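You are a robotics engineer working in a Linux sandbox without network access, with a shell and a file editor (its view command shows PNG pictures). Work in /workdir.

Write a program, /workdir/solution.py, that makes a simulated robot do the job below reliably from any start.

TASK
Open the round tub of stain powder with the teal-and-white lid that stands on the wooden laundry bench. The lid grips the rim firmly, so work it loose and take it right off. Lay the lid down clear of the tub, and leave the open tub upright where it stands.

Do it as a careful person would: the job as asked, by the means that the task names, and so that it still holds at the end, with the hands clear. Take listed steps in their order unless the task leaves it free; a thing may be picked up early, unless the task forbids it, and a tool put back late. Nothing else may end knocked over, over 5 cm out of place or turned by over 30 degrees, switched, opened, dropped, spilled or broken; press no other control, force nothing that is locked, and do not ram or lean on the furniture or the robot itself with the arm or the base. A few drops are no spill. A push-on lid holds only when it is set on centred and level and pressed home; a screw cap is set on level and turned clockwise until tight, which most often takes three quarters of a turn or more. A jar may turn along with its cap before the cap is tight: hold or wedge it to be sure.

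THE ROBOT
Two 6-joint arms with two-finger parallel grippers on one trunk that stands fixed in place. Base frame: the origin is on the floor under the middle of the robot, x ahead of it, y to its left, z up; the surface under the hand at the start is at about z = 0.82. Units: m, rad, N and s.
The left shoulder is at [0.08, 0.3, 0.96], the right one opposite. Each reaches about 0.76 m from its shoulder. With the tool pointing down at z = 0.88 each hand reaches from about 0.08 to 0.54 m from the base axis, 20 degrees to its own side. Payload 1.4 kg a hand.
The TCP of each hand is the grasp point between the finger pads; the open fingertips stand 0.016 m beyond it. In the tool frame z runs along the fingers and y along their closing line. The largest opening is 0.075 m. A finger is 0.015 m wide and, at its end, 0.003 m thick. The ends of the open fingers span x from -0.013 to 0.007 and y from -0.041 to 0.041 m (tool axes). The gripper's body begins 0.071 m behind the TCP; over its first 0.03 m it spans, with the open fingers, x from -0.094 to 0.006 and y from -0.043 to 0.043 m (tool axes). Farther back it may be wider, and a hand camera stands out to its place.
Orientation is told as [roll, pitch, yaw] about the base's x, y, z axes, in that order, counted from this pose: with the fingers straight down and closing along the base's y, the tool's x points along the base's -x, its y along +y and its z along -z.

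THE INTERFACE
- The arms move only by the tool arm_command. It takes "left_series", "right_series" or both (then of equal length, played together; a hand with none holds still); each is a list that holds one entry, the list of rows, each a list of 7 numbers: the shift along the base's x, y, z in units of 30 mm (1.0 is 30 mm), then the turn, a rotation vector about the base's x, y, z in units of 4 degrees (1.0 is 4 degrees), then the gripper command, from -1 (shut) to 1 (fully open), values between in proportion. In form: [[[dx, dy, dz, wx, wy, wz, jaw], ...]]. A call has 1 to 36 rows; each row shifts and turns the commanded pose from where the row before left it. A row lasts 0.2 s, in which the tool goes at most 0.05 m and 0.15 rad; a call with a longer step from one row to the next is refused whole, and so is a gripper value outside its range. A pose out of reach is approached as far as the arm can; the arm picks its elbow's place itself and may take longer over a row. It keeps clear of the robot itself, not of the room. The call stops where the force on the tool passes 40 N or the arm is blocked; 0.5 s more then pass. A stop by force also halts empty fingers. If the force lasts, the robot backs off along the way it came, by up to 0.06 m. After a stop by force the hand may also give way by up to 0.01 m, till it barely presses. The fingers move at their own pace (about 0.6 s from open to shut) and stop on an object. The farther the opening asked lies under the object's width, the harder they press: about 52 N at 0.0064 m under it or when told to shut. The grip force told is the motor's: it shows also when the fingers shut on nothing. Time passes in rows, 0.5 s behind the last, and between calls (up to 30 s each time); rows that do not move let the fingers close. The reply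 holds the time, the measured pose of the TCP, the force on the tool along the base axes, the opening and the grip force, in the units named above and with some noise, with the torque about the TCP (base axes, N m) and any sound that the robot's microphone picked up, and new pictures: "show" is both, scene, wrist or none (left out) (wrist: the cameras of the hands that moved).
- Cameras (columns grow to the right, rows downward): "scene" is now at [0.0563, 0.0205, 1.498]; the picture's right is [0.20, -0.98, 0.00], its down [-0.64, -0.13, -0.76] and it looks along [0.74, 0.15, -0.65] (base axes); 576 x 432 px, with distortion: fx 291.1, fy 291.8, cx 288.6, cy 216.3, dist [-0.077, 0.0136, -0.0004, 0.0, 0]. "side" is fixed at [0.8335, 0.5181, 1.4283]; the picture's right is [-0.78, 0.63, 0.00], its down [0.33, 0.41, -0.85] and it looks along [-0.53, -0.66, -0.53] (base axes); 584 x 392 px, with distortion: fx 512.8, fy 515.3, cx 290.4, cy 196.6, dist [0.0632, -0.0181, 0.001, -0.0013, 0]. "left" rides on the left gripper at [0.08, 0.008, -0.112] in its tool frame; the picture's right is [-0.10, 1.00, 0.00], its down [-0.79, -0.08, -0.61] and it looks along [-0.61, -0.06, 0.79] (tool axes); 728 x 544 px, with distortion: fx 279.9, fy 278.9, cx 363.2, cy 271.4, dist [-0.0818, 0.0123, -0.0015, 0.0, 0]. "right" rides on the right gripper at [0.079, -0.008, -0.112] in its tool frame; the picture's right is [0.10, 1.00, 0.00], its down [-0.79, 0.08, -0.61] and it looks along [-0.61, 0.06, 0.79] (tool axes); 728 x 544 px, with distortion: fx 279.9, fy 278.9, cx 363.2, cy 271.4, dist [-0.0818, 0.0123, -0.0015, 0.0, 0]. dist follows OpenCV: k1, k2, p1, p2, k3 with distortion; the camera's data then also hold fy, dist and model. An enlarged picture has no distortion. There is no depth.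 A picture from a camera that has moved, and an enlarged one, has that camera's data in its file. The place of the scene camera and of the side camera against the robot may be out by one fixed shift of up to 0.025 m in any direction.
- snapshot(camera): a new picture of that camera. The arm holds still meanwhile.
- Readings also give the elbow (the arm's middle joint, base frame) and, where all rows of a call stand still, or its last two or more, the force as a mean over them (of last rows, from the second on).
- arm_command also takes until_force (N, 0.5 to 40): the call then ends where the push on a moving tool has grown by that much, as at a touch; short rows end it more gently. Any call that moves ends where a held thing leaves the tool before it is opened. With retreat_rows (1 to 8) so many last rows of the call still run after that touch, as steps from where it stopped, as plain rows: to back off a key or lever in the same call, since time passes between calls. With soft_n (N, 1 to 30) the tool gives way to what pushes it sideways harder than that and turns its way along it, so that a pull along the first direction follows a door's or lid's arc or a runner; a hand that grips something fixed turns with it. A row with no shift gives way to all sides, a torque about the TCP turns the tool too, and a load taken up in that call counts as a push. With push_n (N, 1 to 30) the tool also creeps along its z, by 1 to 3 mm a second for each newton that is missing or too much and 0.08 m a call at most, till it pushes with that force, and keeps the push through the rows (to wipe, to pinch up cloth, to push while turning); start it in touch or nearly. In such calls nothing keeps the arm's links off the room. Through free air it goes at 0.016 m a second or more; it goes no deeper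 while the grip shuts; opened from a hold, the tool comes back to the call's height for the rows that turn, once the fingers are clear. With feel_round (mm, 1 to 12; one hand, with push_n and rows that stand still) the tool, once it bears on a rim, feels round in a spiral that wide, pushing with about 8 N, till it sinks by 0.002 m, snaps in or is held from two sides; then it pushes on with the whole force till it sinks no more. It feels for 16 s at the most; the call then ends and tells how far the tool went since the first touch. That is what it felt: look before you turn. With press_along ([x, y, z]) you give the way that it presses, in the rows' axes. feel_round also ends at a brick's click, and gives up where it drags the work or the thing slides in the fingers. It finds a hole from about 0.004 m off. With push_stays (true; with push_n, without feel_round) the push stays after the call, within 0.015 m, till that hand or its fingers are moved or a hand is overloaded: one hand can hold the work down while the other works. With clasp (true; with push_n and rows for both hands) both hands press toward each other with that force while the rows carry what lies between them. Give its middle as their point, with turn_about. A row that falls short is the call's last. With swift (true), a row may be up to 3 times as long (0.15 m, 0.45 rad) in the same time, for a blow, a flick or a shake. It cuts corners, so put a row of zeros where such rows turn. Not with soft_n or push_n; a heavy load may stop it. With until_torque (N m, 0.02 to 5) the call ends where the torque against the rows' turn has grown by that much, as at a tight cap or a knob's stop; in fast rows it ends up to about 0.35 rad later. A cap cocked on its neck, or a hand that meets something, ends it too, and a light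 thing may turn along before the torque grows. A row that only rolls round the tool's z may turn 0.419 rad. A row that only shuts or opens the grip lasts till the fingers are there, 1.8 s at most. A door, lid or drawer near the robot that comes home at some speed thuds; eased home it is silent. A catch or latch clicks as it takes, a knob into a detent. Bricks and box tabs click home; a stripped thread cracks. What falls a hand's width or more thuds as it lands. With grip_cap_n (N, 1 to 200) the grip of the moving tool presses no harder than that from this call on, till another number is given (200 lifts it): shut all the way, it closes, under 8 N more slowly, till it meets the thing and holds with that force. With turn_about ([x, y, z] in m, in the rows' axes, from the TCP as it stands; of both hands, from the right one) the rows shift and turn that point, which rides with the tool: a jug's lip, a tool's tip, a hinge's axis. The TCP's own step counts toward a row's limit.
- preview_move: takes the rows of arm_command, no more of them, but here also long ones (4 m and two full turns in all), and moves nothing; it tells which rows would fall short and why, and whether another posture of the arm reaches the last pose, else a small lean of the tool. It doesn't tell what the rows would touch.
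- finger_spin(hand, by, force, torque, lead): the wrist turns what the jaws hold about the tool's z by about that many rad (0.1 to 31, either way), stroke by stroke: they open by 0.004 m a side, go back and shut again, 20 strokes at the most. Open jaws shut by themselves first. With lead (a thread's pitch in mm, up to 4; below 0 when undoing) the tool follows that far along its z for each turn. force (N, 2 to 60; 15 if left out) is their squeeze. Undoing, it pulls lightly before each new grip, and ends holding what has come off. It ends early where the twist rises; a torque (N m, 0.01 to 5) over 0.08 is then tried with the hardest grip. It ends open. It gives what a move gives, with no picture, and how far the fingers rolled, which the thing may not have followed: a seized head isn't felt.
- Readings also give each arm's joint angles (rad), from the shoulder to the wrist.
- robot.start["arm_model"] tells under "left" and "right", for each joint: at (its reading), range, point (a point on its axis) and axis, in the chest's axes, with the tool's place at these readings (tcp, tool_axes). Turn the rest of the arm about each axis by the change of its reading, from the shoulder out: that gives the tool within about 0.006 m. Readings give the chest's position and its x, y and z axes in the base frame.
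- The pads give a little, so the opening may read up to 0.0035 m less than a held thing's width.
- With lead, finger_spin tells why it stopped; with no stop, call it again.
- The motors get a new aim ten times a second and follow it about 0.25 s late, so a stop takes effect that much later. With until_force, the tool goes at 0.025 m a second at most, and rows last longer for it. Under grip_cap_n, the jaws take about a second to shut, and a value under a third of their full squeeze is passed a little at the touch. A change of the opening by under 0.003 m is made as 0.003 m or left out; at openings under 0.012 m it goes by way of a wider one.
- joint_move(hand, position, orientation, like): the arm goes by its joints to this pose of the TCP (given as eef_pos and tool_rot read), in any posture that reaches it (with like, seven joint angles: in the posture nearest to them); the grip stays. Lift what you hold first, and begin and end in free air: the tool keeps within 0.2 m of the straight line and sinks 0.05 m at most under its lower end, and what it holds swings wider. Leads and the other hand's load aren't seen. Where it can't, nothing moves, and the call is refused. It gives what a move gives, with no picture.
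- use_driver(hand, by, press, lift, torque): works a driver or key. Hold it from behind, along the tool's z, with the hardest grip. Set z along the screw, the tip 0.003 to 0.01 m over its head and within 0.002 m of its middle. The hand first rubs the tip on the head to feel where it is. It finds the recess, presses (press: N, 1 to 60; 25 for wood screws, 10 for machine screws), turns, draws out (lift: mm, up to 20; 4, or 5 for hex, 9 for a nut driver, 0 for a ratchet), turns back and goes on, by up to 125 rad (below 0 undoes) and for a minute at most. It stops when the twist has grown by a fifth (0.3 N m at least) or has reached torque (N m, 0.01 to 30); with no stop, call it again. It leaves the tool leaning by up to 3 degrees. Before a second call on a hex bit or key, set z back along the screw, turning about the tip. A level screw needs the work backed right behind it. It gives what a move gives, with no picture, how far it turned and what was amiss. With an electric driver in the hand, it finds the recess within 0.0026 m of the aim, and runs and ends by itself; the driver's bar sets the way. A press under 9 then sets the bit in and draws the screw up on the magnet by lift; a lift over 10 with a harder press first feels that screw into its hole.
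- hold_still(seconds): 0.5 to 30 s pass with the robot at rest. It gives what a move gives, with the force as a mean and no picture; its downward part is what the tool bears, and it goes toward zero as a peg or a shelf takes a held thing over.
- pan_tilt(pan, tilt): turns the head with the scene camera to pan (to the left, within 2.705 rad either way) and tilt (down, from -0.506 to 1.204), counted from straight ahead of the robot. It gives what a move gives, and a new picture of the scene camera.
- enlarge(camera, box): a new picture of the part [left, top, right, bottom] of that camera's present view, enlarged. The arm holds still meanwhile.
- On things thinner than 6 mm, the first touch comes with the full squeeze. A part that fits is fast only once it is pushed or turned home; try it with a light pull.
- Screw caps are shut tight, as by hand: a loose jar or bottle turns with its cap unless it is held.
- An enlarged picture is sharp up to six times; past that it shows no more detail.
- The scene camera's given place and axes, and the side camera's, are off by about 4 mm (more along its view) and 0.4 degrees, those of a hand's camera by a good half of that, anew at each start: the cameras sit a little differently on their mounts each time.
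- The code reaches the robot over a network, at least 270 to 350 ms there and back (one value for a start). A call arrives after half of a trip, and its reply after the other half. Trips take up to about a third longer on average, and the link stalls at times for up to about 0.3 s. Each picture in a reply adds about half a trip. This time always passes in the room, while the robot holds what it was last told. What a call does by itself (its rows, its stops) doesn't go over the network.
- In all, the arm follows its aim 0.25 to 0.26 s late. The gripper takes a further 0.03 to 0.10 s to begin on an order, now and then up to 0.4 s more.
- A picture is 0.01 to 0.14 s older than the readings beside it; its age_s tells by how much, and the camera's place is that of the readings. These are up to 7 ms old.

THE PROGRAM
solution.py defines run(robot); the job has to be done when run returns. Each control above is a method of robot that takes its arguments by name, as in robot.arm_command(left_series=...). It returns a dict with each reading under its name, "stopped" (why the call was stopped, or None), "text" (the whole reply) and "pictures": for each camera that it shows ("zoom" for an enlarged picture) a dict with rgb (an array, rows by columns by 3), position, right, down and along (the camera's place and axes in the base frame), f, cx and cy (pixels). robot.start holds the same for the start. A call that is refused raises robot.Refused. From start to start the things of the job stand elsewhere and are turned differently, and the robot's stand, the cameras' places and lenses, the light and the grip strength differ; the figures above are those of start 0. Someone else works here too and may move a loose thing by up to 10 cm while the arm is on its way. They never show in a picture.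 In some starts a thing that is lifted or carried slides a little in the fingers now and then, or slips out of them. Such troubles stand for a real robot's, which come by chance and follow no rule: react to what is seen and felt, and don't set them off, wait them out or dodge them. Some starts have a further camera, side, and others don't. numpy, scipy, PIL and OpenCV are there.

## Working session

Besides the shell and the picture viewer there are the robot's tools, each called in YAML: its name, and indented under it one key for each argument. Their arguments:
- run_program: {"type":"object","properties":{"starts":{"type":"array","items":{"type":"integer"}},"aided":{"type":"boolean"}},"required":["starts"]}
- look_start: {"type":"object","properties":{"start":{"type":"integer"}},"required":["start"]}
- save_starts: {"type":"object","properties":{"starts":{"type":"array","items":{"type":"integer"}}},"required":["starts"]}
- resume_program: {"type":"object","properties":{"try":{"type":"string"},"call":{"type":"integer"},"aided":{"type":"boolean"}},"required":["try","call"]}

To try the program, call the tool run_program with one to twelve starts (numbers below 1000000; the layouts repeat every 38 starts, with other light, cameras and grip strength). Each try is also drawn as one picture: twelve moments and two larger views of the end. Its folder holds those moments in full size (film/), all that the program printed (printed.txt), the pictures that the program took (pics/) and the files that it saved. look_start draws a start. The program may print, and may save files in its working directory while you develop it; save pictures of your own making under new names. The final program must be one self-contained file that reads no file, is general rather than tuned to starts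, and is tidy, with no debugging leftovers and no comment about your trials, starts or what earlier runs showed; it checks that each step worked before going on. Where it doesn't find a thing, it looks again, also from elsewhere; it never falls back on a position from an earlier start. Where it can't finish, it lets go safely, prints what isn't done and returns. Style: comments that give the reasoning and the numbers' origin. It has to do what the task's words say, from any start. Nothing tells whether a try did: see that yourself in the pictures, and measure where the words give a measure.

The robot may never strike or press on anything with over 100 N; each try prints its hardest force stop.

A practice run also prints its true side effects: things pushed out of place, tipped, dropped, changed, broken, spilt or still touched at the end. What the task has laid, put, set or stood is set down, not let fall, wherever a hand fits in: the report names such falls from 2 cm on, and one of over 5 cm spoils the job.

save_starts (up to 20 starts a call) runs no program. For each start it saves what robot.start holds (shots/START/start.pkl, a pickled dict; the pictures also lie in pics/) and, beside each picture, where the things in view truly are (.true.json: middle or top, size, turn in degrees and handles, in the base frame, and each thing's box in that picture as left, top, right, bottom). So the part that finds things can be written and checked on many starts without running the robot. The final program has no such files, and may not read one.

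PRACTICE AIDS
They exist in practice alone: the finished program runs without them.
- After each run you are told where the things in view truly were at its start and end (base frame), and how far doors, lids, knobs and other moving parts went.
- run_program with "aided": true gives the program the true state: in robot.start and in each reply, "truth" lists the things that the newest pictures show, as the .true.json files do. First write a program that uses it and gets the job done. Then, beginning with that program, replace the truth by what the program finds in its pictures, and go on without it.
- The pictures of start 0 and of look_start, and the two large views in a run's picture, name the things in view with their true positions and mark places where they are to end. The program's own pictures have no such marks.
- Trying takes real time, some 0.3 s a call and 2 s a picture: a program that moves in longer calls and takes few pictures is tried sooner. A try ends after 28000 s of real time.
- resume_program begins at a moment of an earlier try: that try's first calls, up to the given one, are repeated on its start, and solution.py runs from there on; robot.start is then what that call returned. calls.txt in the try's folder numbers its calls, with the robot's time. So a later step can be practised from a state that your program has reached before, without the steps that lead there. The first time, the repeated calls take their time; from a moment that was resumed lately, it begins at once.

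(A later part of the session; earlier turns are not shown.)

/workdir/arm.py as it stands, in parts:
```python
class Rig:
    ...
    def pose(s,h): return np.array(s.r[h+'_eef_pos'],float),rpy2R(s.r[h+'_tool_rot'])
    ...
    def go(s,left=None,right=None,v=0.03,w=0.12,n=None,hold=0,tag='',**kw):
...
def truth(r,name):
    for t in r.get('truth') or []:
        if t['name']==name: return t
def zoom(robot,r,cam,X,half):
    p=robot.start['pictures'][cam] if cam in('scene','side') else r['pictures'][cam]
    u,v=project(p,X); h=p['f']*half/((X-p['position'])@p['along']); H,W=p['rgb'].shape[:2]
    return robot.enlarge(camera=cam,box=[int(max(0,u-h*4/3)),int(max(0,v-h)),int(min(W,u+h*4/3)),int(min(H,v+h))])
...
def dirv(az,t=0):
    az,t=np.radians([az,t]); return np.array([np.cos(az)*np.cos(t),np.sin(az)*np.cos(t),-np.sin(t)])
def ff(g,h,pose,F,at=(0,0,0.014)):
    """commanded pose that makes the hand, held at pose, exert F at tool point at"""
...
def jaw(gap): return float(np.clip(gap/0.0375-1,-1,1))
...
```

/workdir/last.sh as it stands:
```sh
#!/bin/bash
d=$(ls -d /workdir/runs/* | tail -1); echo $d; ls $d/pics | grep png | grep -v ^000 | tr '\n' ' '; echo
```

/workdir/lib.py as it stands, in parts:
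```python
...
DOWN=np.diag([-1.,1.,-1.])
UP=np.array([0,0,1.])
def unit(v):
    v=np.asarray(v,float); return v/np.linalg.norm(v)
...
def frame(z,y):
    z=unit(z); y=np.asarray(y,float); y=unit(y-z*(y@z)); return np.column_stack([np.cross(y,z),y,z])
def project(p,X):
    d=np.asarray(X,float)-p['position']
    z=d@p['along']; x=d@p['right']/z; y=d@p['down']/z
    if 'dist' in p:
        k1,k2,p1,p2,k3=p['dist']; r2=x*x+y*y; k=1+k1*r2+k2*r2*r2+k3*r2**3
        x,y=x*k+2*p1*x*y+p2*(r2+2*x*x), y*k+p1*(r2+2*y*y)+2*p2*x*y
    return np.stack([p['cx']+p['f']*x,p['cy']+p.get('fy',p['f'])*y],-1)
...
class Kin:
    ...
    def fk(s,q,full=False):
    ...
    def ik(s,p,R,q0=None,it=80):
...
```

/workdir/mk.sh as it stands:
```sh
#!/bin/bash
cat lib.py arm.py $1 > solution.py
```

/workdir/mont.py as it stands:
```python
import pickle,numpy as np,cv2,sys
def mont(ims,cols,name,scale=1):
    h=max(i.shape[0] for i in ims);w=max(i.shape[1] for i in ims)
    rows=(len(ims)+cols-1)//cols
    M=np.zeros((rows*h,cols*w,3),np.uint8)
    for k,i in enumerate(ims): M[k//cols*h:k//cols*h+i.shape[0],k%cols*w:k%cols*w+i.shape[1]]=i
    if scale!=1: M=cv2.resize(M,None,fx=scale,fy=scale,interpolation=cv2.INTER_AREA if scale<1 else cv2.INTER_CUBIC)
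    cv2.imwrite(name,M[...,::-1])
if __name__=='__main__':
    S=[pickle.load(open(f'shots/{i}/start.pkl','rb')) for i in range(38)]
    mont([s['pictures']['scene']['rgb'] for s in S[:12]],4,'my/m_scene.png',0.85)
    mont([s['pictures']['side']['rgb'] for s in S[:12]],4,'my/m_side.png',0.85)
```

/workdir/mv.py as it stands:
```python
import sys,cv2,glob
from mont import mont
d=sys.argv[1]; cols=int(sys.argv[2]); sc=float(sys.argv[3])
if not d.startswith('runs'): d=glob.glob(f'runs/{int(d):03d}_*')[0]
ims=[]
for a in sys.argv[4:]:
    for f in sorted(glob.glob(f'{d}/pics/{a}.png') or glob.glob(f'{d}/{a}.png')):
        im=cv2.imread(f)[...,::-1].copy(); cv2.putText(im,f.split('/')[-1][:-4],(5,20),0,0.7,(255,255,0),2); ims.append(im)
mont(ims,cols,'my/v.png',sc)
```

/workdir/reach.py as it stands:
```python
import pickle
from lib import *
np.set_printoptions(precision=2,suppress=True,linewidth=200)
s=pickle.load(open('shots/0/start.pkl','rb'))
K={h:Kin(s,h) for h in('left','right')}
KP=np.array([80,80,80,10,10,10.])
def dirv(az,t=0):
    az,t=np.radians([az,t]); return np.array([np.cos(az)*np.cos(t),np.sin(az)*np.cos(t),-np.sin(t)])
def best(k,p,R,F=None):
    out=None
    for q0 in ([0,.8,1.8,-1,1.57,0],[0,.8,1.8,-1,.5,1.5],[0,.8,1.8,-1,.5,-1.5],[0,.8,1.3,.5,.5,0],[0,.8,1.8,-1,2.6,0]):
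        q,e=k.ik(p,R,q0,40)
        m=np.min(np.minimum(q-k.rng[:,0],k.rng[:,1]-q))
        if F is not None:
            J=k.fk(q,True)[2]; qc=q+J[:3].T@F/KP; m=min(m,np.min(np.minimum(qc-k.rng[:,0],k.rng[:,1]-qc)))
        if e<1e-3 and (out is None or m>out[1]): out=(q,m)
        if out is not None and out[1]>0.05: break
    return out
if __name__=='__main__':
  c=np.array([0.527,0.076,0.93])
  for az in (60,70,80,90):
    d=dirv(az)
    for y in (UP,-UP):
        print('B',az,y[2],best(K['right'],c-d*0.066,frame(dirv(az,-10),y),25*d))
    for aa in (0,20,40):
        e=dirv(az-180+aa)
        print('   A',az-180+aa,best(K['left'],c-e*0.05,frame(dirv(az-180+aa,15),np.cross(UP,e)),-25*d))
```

```bash
cd /workdir && ./last.sh; python3 mv.py $(ls -d runs/* | tail -1) 3 0.8 '*_zoom' '00[5-9]_left' '00[5-9]_right'
```

```text
/workdir/runs/011_start0
004_left.png 004_right.png 004_scene.png 005_zoom.png 006_left.png 006_right.png 006_scene.png 007_zoom.png 008_zoom.png 
```

View /workdir/my/v.png

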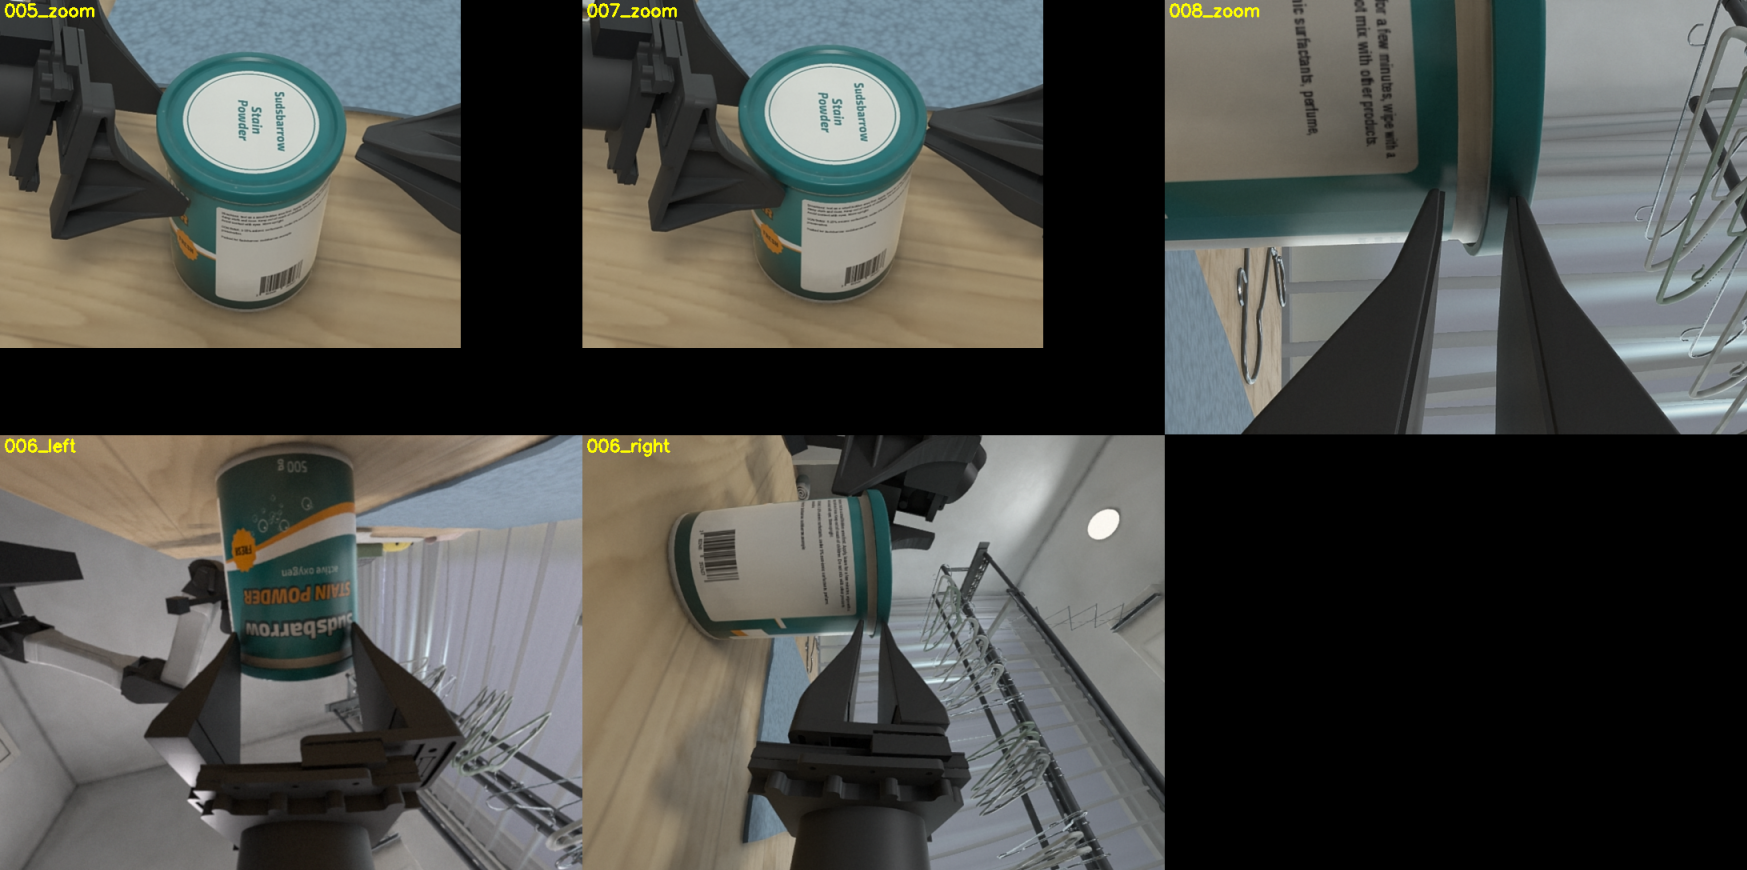

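```bash
cd /workdir && cat > e6.py <<'E'
def run(robot):
    g=Rig(robot)
    c=np.array([0.527,0.076,0.])
    d=dirv(78); RB=frame(dirv(78,-10),UP)
    e=dirv(-72); RA=frame(dirv(-72,15),np.cross(UP,e))
    hB=0.916; hA=0.922
    g.go(right=([0.42,-0.25,0.98],DOWN,1),left=([0.42,0.3,0.95],DOWN,1),tag='up')
    g.go(right=(c-d*0.10+UP*(hB+0.02),RB,jaw(0.012)),left=(c-e*0.11+UP*hA,RA,1),tag='near')
    g.go(right=(c-d*0.08+UP*hB,RB,None),left=(c-e*0.06+UP*hA,RA,1),tag='near',v=0.01)
    g.go(right=(c-d*0.06+UP*hB,RB,None),left=(c-e*0.046+UP*hA,RA,1),tag='touch',v=0.004,show='wrist')
    zoom(robot,g.r,'right',g.pose('right')[0]+d*0.016,0.04)
    A=g.pose('left');B=g.pose('right')
    for N in (8,16,24):
        g.go(left=(*ff(g,'left',A,-N*d-0.12*N*UP),None),right=(*ff(g,'right',B,N*d,at=(0,-0.007,0.016)),None),n=5,hold=2,tag=f'N{N}')
    g.r=robot.snapshot(camera='right') and g.r
    for gap in (0.015,0.018,0.021,0.024,0.027,0.031,0.035):
        Bp=(B[0]+B[1][:,1]*(gap-0.012)/2,B[1])
        g.go(right=(*ff(g,'right',Bp,N*d,at=(0,-gap/2-0.001,0.016)),jaw(gap)),n=2,hold=3,tag=f'gap{gap}',show='wrist')
        zoom(robot,g.r,'right',g.pose('right')[0]+d*0.016,0.04)
        l,t=truth(g.r,'lid'),truth(g.r,'stain powder tub')
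        if g.r['stopped'] or l is None or t['tilt']>6 or l['tilt']>6: break
    zoom(robot,g.r,'scene',c+UP*0.92,0.1)
E
./mk.sh e6.py
```

```text
(no output)
```

run_program:
  starts: [0]
  aided: true

```text
start 0: the program ran to its end; ended at 35 s after 24 calls; force stops 0; side effects: stain tub is still touched; stain tub/cap is still touched; picture: runs/012_start0/film.png
truly, at the start (base frame, m): stain powder tub middle [0.527, 0.076, 0.883], turned -170.0 degrees; lid middle [0.527, 0.076, 0.944], turned -170.0 degrees; rack light button middle [0.691, -0.372, 0.836], slid to -0.0 (shut 0.0, open 0.002); rack down button middle [0.716, -0.37, 0.836], slid to -0.0 (shut 0.0, open 0.002); drying rack remote middle [0.732, -0.377, 0.827], turned -85.0 degrees; plastic hanger middle [0.762, 0.438, 0.823], turned -89.0 degrees; rack stop button middle [0.741, -0.368, 0.836], slid to -0.0 (shut 0.0, open 0.002); fan swing button middle [0.718, -0.453, 0.836], slid to -0.0 (shut 0.0, open 0.002); fan remote middle [0.733, -0.462, 0.827], turned -94.0 degrees; rack up button middle [0.766, -0.366, 0.836], slid to -0.0 (shut 0.0, open 0.002); fan speed button middle [0.743, -0.455, 0.836], slid to -0.0 (shut 0.0, open 0.002); sponge middle [0.674, -0.562, 0.836]
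truly, at the end (base frame, m): stain powder tub middle [0.531, 0.077, 0.883], turned -168.0 degrees; lid middle [0.531, 0.078, 0.947], turned -167.0 degrees; hand towel middle [0.859, 0.062, 0.823], its own corners [[0.648, 0.211, 0.824], [0.658, -0.09, 0.823], [1.061, -0.08, 0.824], [1.05, 0.221, 0.824]], 100% lying open; plastic hanger middle [0.762, 0.438, 0.823], turned -89.0 degrees; rack light button middle [0.691, -0.372, 0.836], slid to -0.0 (shut 0.0, open 0.002); rack down button middle [0.716, -0.37, 0.836], slid to -0.0 (shut 0.0, open 0.002); rack stop button middle [0.741, -0.368, 0.836], slid to -0.0 (shut 0.0, open 0.002); sock middle [0.86, -0.258, 0.825], its own corners (two of the hem, then the upper outer ends) [[0.716, -0.13, 0.829], [0.795, -0.321, 0.822], [1.042, -0.341, 0.823], [1.041, -0.261, 0.825]], the middle of its top edge [0.812, -0.237, 0.822], 100% lying open; drying rack remote middle [0.732, -0.377, 0.827], turned -85.0 degrees; rack up button middle [0.766, -0.366, 0.836], slid to -0.0 (shut 0.0, open 0.002)
truly, parts that move: rack light button slides from 0 (shut) to 2 (open) mm: -0 at the start, -0 to -0 on the way, -0 at the end; rack down button slides from 0 (shut) to 2 (open) mm: -0 at the start, -0 to -0 on the way, -0 at the end; rack stop button slides from 0 (shut) to 2 (open) mm: -0 at the start, -0 to -0 on the way, -0 at the end; fan swing button slides from 0 (shut) to 2 (open) mm: -0 at the start, -0 to -0 on the way, -0 at the end; rack up button slides from 0 (shut) to 2 (open) mm: -0 at the start, -0 to -0 on the way, -0 at the end; fan speed button slides from 0 (shut) to 2 (open) mm: -0 at the start, -0 to -0 on the way, -0 at the end
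 p[ 0.5086 -0.0071  0.9228] e[-1.8 -4.8  6.8] eR[-1.2 -0.4  0.3] F[-3.3, -1.8, 2.5] T[0.01, 0.01, 0.04] gap0.0121 g0.0
touch      t9.1 l p[0.5102 0.1249 0.9225] e[-2.6  5.2  0.5] eR[-0.3  0.5  0.3] F[-4.9, 1.8, 2.2] T[0.0, 0.06, -0.05] gap0.075 g0.0
touch      t9.1 r p[0.5146 0.0082 0.9229] e[ 0.1 -9.1  6.9] eR[-1.2 -0.7 -0.1] F[-4.9, -3.4, 2.3] T[-0.02, -0.02, 0.07] gap0.012 g0.1
       tub [0.531, 0.077, 0.883] y-168 t0 lid [0.531, 0.077, 0.944] y-168 t0
N8         t12.2 l p[0.5088 0.1229 0.923 ] e[24.5 25.3  1.1] eR[ 2.8 -2.9  6.2] F[-1.8, 5.5, 0.6] T[0.0, -0.01, 0.23] gap0.075 g0.1
N8         t12.2 r p[0.5147 0.0096 0.9239] e[  5.5 -16.5  -1.3] eR[-0.9 -0.4 -0.9] F[2.3, -6.7, -2.2] T[0.05, 0.05, -0.03] gap0.0118 g0.1
N16        t14.4 l p[0.5071 0.1202 0.9233] e[50.2 46.7  0.7] eR[ 5.2 -6.2 12.3] F[0.1, 11.8, 1.4] T[0.02, -0.14, 0.6] gap0.075 g0.3
N16        t14.4 r p[0.5138 0.0116 0.9244] e[ 10.8 -32.3  -3.1] eR[-1.3 -0.6 -1.4] F[0.4, -12.4, -0.8] T[0.01, 0.04, 0.03] gap0.0118 g0.0
N24        t16.6 l p[0.5059 0.1178 0.9238] e[77.4 65.  -1. ] eR[  7.5 -10.   18.2] F[1.8, 19.7, 2.5] T[0.0, -0.2, 0.81] gap0.075 g0.4
N24        t16.6 r p[0.5127 0.0136 0.9247] e[ 16.5 -47.9  -5. ] eR[-1.4 -0.6 -1.9] F[-4.4, -20.5, 0.7] T[-0.08, 0.03, 0.01] gap0.0117 g0.1
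gap0.015   t18.9 r p[0.5131 0.0134 0.9259] e[ 16.9 -47.9  -5.6] eR[-1.4 -0.6 -1.7] F[-2.1, -19.1, -0.5] T[-0.12, 0.05, -0.03] gap0.0144 g0.0
gap0.018   t21.4 r p[0.5132 0.0134 0.9277] e[ 16.9 -47.6  -5.6] eR[-1.4 -0.5 -1.9] F[1.8, -18.6, -2.8] T[-0.12, 0.08, 0.05] gap0.0181 g0.0
gap0.021   t23.9 r p[0.5132 0.013  0.9289] e[ 16.9 -47.8  -6.2] eR[-1.3 -0.5 -1.8] F[0.4, -19.6, -2.4] T[-0.1, -0.03, 0.02] gap0.0208 g0.1
gap0.024   t26.4 r p[0.5131 0.013  0.93  ] e[ 16.8 -47.5  -6.9] eR[-1.3 -0.6 -1.9] F[-1.1, -19.5, -1.1] T[-0.16, 0.05, 0.04] gap0.0232 g0.0
gap0.027   t28.8 r p[0.5137 0.0129 0.9312] e[ 17.4 -47.3  -7.5] eR[-1.7 -0.4 -1.7] F[0.6, -19.0, -2.0] T[-0.23, 0.05, 0.12] gap0.0268 g0.0
       tub [0.531, 0.077, 0.883] y-168 t0 lid [0.531, 0.077, 0.946] y-168 t1
       heard: pop
gap0.031   t31.3 r p[0.514  0.0127 0.9327] e[ 17.6 -47.2  -8.4] eR[-1.8 -0.1 -1.8] F[1.7, -18.0, -2.6] T[-0.19, 0.04, 0.07] gap0.0305 g0.1
       tub [0.531, 0.077, 0.883] y-168 t0 lid [0.532, 0.077, 0.948] y-167 t4
gap0.035   t33.8 r p[0.5143 0.0124 0.9348] e[ 17.9 -47.1  -8.6] eR[-1.8  0.3 -1.8] F[2.7, -17.0, -3.0] T[-0.21, -0.01, 0.02] gap0.0353 g0.1
       tub [0.531, 0.077, 0.883] y-168 t0 lid [0.531, 0.078, 0.947] y-167 t3
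```

```bash
cd /workdir && ./last.sh; grep -A8 '^touch' $(ls -d runs/* | tail -1)/printed.txt; python3 mv.py $(ls -d runs/* | tail -1) 4 0.6 '*_zoom'
```

```text
/workdir/runs/012_start0
005_left.png 005_right.png 006_zoom.png 011_right.png 012_right.png 014_zoom.png 015_right.png 016_zoom.png 017_right.png 018_zoom.png 020_right.png 021_zoom.png 022_right.png 023_zoom.png 024_right.png 026_zoom.png 027_right.png 028_zoom.png 029_zoom.png 
touch      t9.1 l p[0.5102 0.1249 0.9225] e[-2.6  5.2  0.5] eR[-0.3  0.5  0.3] F[-4.9, 1.8, 2.2] T[0.0, 0.06, -0.05] gap0.075 g0.0
touch      t9.1 r p[0.5146 0.0082 0.9229] e[ 0.1 -9.1  6.9] eR[-1.2 -0.7 -0.1] F[-4.9, -3.4, 2.3] T[-0.02, -0.02, 0.07] gap0.012 g0.1
       tub [0.531, 0.077, 0.883] y-168 t0 lid [0.531, 0.077, 0.944] y-168 t0
N8         t12.2 l p[0.5088 0.1229 0.923 ] e[24.5 25.3  1.1] eR[ 2.8 -2.9  6.2] F[-1.8, 5.5, 0.6] T[0.0, -0.01, 0.23] gap0.075 g0.1
N8         t12.2 r p[0.5147 0.0096 0.9239] e[  5.5 -16.5  -1.3] eR[-0.9 -0.4 -0.9] F[2.3, -6.7, -2.2] T[0.05, 0.05, -0.03] gap0.0118 g0.1
N16        t14.4 l p[0.5071 0.1202 0.9233] e[50.2 46.7  0.7] eR[ 5.2 -6.2 12.3] F[0.1, 11.8, 1.4] T[0.02, -0.14, 0.6] gap0.075 g0.3
N16        t14.4 r p[0.5138 0.0116 0.9244] e[ 10.8 -32.3  -3.1] eR[-1.3 -0.6 -1.4] F[0.4, -12.4, -0.8] T[0.01, 0.04, 0.03] gap0.0118 g0.0
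N24        t16.6 l p[0.5059 0.1178 0.9238] e[77.4 65.  -1. ] eR[  7.5 -10.   18.2] F[1.8, 19.7, 2.5] T[0.0, -0.2, 0.81] gap0.075 g0.4
N24        t16.6 r p[0.5127 0.0136 0.9247] e[ 16.5 -47.9  -5. ] eR[-1.4 -0.6 -1.9] F[-4.4, -20.5, 0.7] T[-0.08, 0.03, 0.01] gap0.0117 g0.1
gap0.015   t18.9 r p[0.5131 0.0134 0.9259] e[ 16.9 -47.9  -5.6] eR[-1.4 -0.6 -1.7] F[-2.1, -19.1, -0.5] T[-0.12, 0.05, -0.03] gap0.0144 g0.0
```

View /workdir/my/v.png

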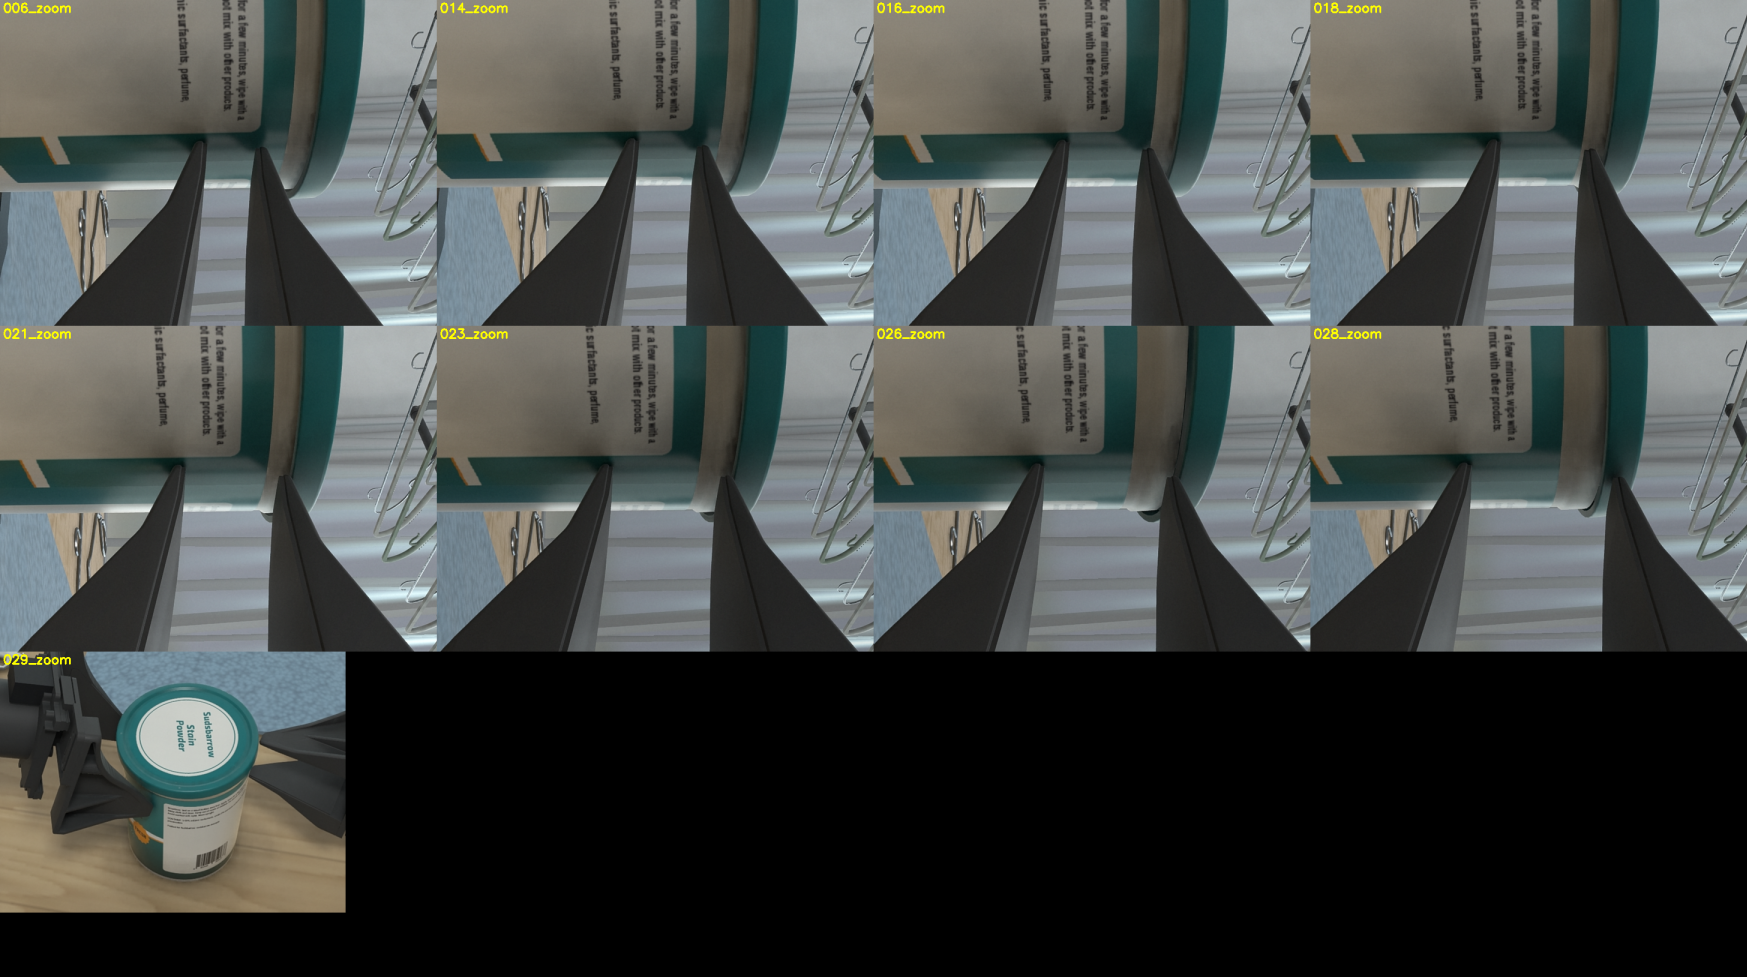

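```bash
cd /workdir && cat > reach2.py <<'E'
from reach import *
import sys
def Bpose(c,n,beta,t,alpha=10,sg=1):
    d=dirv(n); z=dirv(n-beta*sg,t); tang=dirv(n-90*sg)
    a=np.tan(np.radians(alpha))
    y0=UP-a*d
    b=-(y0@z)/(tang@z)
    y=unit(y0+b*tang)
    R=frame(z,y*sg)
    return np.r_[c,0.925]-d*0.051-R@[0.005,0,0.016],R,d
def fast(k,p,R,F,q0):
    q,e=k.ik(p,R,q0,25)
    if e>1e-3: return -1,q
    J=k.fk(q,True)[2]; qc=q+J.T@np.r_[F,np.cross(R[:,2]*0.016,F)]/KP
    return min(np.minimum(x-k.rng[:,0],k.rng[:,1]-x).min() for x in(q,qc)),q
if __name__=='__main__':
  ns=range(50,135,10)
  for c in ([0.40,0],[0.43,0],[0.53,0],[0.63,0],[0.69,0],[0.43,0.16],[0.53,0.16],[0.63,0.16],[0.43,-0.16],[0.53,-0.16],[0.63,-0.16]):
    print('tub',c,'n',list(ns))
    for beta,t in((30,0),(45,0),(45,10),(60,10)):
        o=[]
        for n in ns:
            p,R,d=Bpose(c,n,beta,t); o.append(fast(K['right'],p,R,28*d,[0.3,.8,1.8,-1,1,1.7])[0])
        print('  B',beta,t,np.array(o))
    for gam,t in((20,15),(35,15)):
        o=[]
        for n in ns:
            e=dirv(n-180+gam); R=frame(dirv(n-180+gam,t),np.cross(UP,e))
            o.append(fast(K['left'],np.r_[c,0.92]-e*0.05,R,-28*dirv(n),[0.1,.5,1.9,-.3,.6,-.5])[0])
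        print('  A',gam,t,np.array(o))
E
python3 reach2.py | sed 's/-1\.  /  .  /g'
```

```text
tub [0.4, 0] n [50, 60, 70, 80, 90, 100, 110, 120, 130]
  B 30 0 [  .     .     .     .     .     .    0.09 -0.01   .  ]
  B 45 0 [  .     .     .     .     .     .     .    0.09 -0.04]
  B 45 10 [  .     .   -0.07 -0.01  0.1   0.24  0.32  0.17  0.03]
  B 60 10 [  .     .    0.04 -0.01  0.03  0.13  0.26  0.35  0.17]
  A 20 15 [ 0.03 -0.04  0.07  0.27  0.51  0.44  0.38  0.36  0.36]
  A 35 15 [-0.05  0.08  0.28  0.49  0.41  0.37  0.37  0.39  0.48]
tub [0.43, 0] n [50, 60, 70, 80, 90, 100, 110, 120, 130]
  B 30 0 [  .     .     .     .     .    0.07  0.14 -0.02   .  ]
  B 45 0 [  .     .     .     .     .     .    0.06  0.12 -0.05]
  B 45 10 [  .    0.    0.01  0.07  0.18  0.24  0.33  0.16  0.02]
  B 60 10 [  .     .    0.08  0.06  0.11  0.2   0.32  0.34  0.15]
  A 20 15 [-0.15 -0.04  0.05  0.24  0.48  0.55  0.44  0.37  0.37]
  A 35 15 [-0.06  0.06  0.25  0.5   0.51  0.45  0.39  0.39  0.46]
tub [0.53, 0] n [50, 60, 70, 80, 90, 100, 110, 120, 130]
  B 30 0 [  .     .    0.04  0.14  0.15  0.15  0.11 -0.05   .  ]
  B 45 0 [  .     .     .    0.05  0.14  0.24  0.24  0.09 -0.08]
  B 45 10 [  .    0.04  0.1   0.15  0.2   0.26  0.29  0.13  0.01]
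  B 60 10 [  .    0.06  0.13  0.18  0.23  0.28  0.33  0.29  0.12]
  A 20 15 [  .   -0.03  0.01  0.18  0.39  0.63  0.6   0.5   0.46]
  A 35 15 [-0.06  0.01  0.18  0.4   0.64  0.6   0.51  0.48  0.5 ]
tub [0.63, 0] n [50, 60, 70, 80, 90, 100, 110, 120, 130]
  B 30 0 [ 0.15  0.15  0.15  0.15  0.15  0.15  0.09   .     .  ]
  B 45 0 [ 0.22  0.23  0.24  0.24  0.24  0.24  0.24  0.06   .  ]
  B 45 10 [ 0.01  0.07  0.11  0.16  0.21  0.27  0.27  0.11   .  ]
  B 60 10 [0.02 0.1  0.15 0.2  0.24 0.29 0.35 0.26 0.1 ]
  A 20 15 [  .     .     .    0.13  0.34  0.56  0.8   0.7   0.63]
  A 35 15 [  .   -0.02  0.14  0.34  0.57  0.81  0.71  0.65  0.65]
tub [0.69, 0] n [50, 60, 70, 80, 90, 100, 110, 120, 130]
  B 30 0 [ 0.15  0.15  0.15  0.15  0.15   .     .     .     .  ]
  B 45 0 [ 0.24  0.24  0.24  0.24  0.24  0.24   .     .     .  ]
  B 45 10 [ 0.03  0.07  0.12  0.16  0.22  0.28   .     .     .  ]
  B 60 10 [ 0.05  0.11  0.16  0.21  0.25  0.3   0.35   .     .  ]
  A 20 15 [  .     .     .     .    0.31  0.53  0.76  0.86  0.78]
  A 35 15 [  .     .    0.12  0.32  0.53  0.77  0.87  0.8   0.79]
tub [0.43, 0.16] n [50, 60, 70, 80, 90, 100, 110, 120, 130]
  B 30 0 [0.06 0.03 0.03 0.08 0.15 0.15 0.15 0.15 0.12]
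  B 45 0 [0.16 0.09 0.06 0.06 0.09 0.16 0.24 0.24 0.24]
  B 45 10 [  .     .     .    0.05  0.1   0.15  0.2   0.26  0.29]
  B 60 10 [  .     .     .    0.07  0.13  0.19  0.23  0.28  0.33]
  A 20 15 [  .     .     .   -0.01 -0.    0.17  0.35  0.24  0.17]
  A 35 15 [  .    0.1  -0.05  0.    0.19  0.29  0.2   0.16  0.16]
tub [0.53, 0.16] n [50, 60, 70, 80, 90, 100, 110, 120, 130]
  B 30 0 [ 0.15  0.15  0.15  0.15  0.15  0.15  0.15  0.15   .  ]
  B 45 0 [0.24 0.24 0.24 0.24 0.24 0.24 0.24 0.24 0.19]
  B 45 10 [  .     .    0.03  0.08  0.13  0.17  0.23  0.3   0.22]
  B 60 10 [  .     .    0.05  0.12  0.17  0.21  0.26  0.31  0.36]
  A 20 15 [  .     .     .   -0.03  0.02  0.2   0.43  0.61  0.47]
  A 35 15 [  .   -0.01 -0.06  0.03  0.21  0.45  0.58  0.48  0.41]
tub [0.63, 0.16] n [50, 60, 70, 80, 90, 100, 110, 120, 130]
  B 30 0 [ 0.15  0.15  0.15  0.15  0.15  0.15   .     .     .  ]
  B 45 0 [ 0.24  0.24  0.24  0.24  0.24  0.24  0.24   .     .  ]
  B 45 10 [  .    0.01  0.06  0.1   0.15  0.19  0.25   .     .  ]
  B 60 10 [  .    0.02  0.09  0.14  0.19  0.23  0.28  0.33   .  ]
  A 20 15 [  .     .     .   -0.04  0.04  0.22  0.44  0.67  0.63]
  A 35 15 [  .     .   -0.06  0.04  0.23  0.45  0.69  0.63  0.55]
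tub [0.43, -0.16] n [50, 60, 70, 80, 90, 100, 110, 120, 130]
  B 30 0 [  .    .    .    .    .  -0.1   .    .  -1. ]
  B 45 0 [  .     .     .     .     .     .   -0.13   .     .  ]
  B 45 10 [  .     .     .    0.18  0.24  0.08 -0.01  0.06 -0.12]
  B 60 10 [  .     .     .    0.    0.16  0.25  0.08 -0.05 -0.07]
  A 20 15 [0.   0.17 0.38 0.61 0.67 0.56 0.51 0.52 0.59]
  A 35 15 [0.18 0.39 0.62 0.67 0.58 0.54 0.55 0.63 0.68]
tub [0.53, -0.16] n [50, 60, 70, 80, 90, 100, 110, 120, 130]
  B 30 0 [  .     .    0.01  0.13  0.12 -0.05   .     .     .  ]
  B 45 0 [  .     .     .    0.01  0.12  0.09 -0.08 -0.23   .  ]
  B 45 10 [ 0.06  0.13  0.19  0.26  0.3   0.13  0.01  0.01   .  ]
  B 60 10 [ 0.1   0.1   0.16  0.26  0.33  0.3   0.13 -0.01 -0.08]
  A 20 15 [  .    0.08  0.27  0.49  0.72  0.77  0.68  0.65  0.68]
  A 35 15 [0.09 0.28 0.49 0.73 0.77 0.7  0.68 0.72 0.82]
tub [0.63, -0.16] n [50, 60, 70, 80, 90, 100, 110, 120, 130]
  B 30 0 [ 0.12  0.15  0.15  0.15  0.15 -0.01   .     .     .  ]
  B 45 0 [ 0.07  0.13  0.21  0.24  0.24  0.13 -0.04 -0.2    .  ]
  B 45 10 [ 0.09  0.14  0.19  0.25  0.32  0.17  0.03   .     .  ]
  B 60 10 [ 0.12  0.17  0.22  0.27  0.32  0.34  0.16  0.01 -0.08]
  A 20 15 [  .     .     .    0.33  0.62  0.85  0.94  0.88  0.88]
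  A 35 15 [  .     .    0.4   0.62  0.85  0.95  0.9   0.92  0.99]
```

```bash
cd /workdir && cat > vis.py <<'E'
BENCH_Z=0.82
TUB_H=0.129
LID_R=0.056
DISC_R=0.040
def tealness(rgb):
    c=np.asarray(rgb,np.float32)
    return (np.minimum(c[...,1],c[...,2])-c[...,0])/(c.sum(-1)+25)
def sample(img,uv):
    uv=np.asarray(uv,np.float32); flat=uv.reshape(-1,2); n=len(flat); w=1024
    pad=np.zeros((-(-n//w)*w,2),np.float32); pad[:n]=flat
    out=cv2.remap(img,pad.reshape(-1,w,2),None,cv2.INTER_LINEAR,borderMode=cv2.BORDER_CONSTANT,borderValue=0)
    return out.reshape((-1,)+img.shape[2:])[:n].reshape(uv.shape[:-1]+img.shape[2:])
CELL=0.002
GX,GY=np.arange(0.2,1.0,CELL),np.arange(-0.6,0.6,CELL)
def plan_view(pic,z):
    X=np.stack([*np.meshgrid(GX,GY,indexing='ij'),np.full((len(GX),len(GY)),z)],-1)
    d=X-pic['position']; depth=d@pic['along']
    uv=project(pic,X); uv[depth<0.45*np.linalg.norm(d,axis=-1)]=-10
    return sample(pic['rgb'].astype(np.float32),uv)
def ring_kernel(r0,r1):
    a=np.arange(-35,36)*CELL; r=np.hypot(*np.meshgrid(a,a))
    k=((r>=r0)&(r<=r1)).astype(np.float32); return k/k.sum()
def find_lid(pic,z):
    view=plan_view(pic,z); t=tealness(view)
    teal=np.clip((t-0.08)/0.07,0,1)
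    ring=cv2.filter2D(teal,-1,ring_kernel(0.043,0.053))
    pale=(1-teal)*(view.min(-1)>0.6*view.max(-1))*(view.min(-1)>40)
    disc=cv2.filter2D(pale.astype(np.float32),-1,ring_kernel(0.0,0.038))
    score=ring*disc
    i,j=np.unravel_index(score.argmax(),score.shape)
    return np.array([GX[i],GY[j]]),score[i,j],score
E
cat > t_scene.py <<'E'
from lib import *
exec(open('vis.py').read())
import pickle,json
for i in range(38):
    s=pickle.load(open(f'shots/{i}/start.pkl','rb'))
    tr=[t for t in json.load(open(f'shots/{i}/pics/000_scene.true.json'))['things'] if t['name']=='lid']
    c=np.array(tr[0]['centre'][:2])
    o=[]
    for cam in('scene','side'):
        xy,sc,S=find_lid(s['pictures'][cam],0.949)
        far=np.hypot(*np.meshgrid(GX-xy[0],GY-xy[1],indexing='ij'))>0.03
        o.append(f"{np.round((xy-c)*1e3).astype(int)} {sc:.2f} {S[far].max():.2f}")
    print(i,*o,sep='\t',end='\n' if i%2 else ' || ')
E
python3 t_scene.py
```

```text
0	[19 -6] 0.96 0.21	[  1 -20] 0.99 0.32 || 1	[9 4] 0.93 0.27	[-15   2] 1.00 0.25
2	[ 6 15] 0.97 0.30	[ 6 15] 0.99 0.20 || 3	[16 -4] 0.99 0.28	[ 16 -16] 1.00 0.21
4	[22  2] 0.87 0.20	[22 -4] 0.99 0.25 || 5	[ 0 12] 0.99 0.19	[ 0 10] 1.00 0.32
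6	[-2 -2] 0.94 0.32	[-4 -6] 0.99 0.18 || 7	[0 6] 0.80 0.21	[-16   8] 1.00 0.27
8	[ 2 10] 0.96 0.23	[2 0] 1.00 0.23 || 9	[16  9] 0.97 0.31	[10 -1] 1.00 0.19
10	[12  6] 0.95 0.19	[-8 12] 0.98 0.32 || 11	[1 8] 0.93 0.27	[5 8] 1.00 0.23
12	[ 8 -4] 1.00 0.28	[16 -6] 0.99 0.23 || 13	[13 -6] 0.99 0.36	[  3 -14] 0.97 0.28
14	[ 6 15] 0.99 0.20	[ 4 11] 1.00 0.26 || 15	[17  2] 0.97 0.33	[17  8] 0.99 0.23
16	[-1 -2] 0.99 0.27	[ -1 -20] 1.00 0.19 || 17	[-3 18] 0.95 0.25	[3 0] 1.00 0.25
18	[23  8] 1.00 0.30	[ 7 10] 0.99 0.24 || 19	[-1 -5] 0.97 0.21	[-21 -25] 1.00 0.25
20	[12  0] 0.98 0.22	[2 2] 1.00 0.29 || 21	[6 2] 0.98 0.24	[ -4 -10] 0.99 0.28
22	[2 7] 0.96 0.33	[-2 -1] 1.00 0.18 || 23	[-4  4] 0.97 0.18	[-2  0] 0.97 0.12
24	[13  1] 0.93 0.20	[3 7] 0.96 0.26 || 25	[-11   3] 0.94 0.29	[-5 15] 0.98 0.33
26	[11  5] 0.98 0.32	[-5 -7] 0.99 0.22 || 27	[ 7 10] 0.97 0.35	[ 7 10] 1.00 0.20
28	[8 7] 0.99 0.30	[ 4 15] 0.99 0.33 || 29	[12 -3] 0.84 0.19	[10 -3] 0.99 0.23
30	[ 4 -6] 0.99 0.25	[8 0] 0.99 0.18 || 31	[-1  3] 0.96 0.22	[ 7 -1] 1.00 0.24
32	[ 3 -2] 0.99 0.28	[ -1 -10] 1.00 0.25 || 33	[-3 -3] 0.99 0.25	[ 5 -3] 1.00 0.31
34	[15 -9] 0.95 0.20	[ 11 -17] 1.00 0.23 || 35	[ 12 -11] 0.98 0.33	[  2 -13] 0.99 0.21
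36	[13 -1] 0.95 0.28	[  7 -15] 0.99 0.17 || 37	[12  1] 0.87 0.16	[22  9] 0.99 0.31
```

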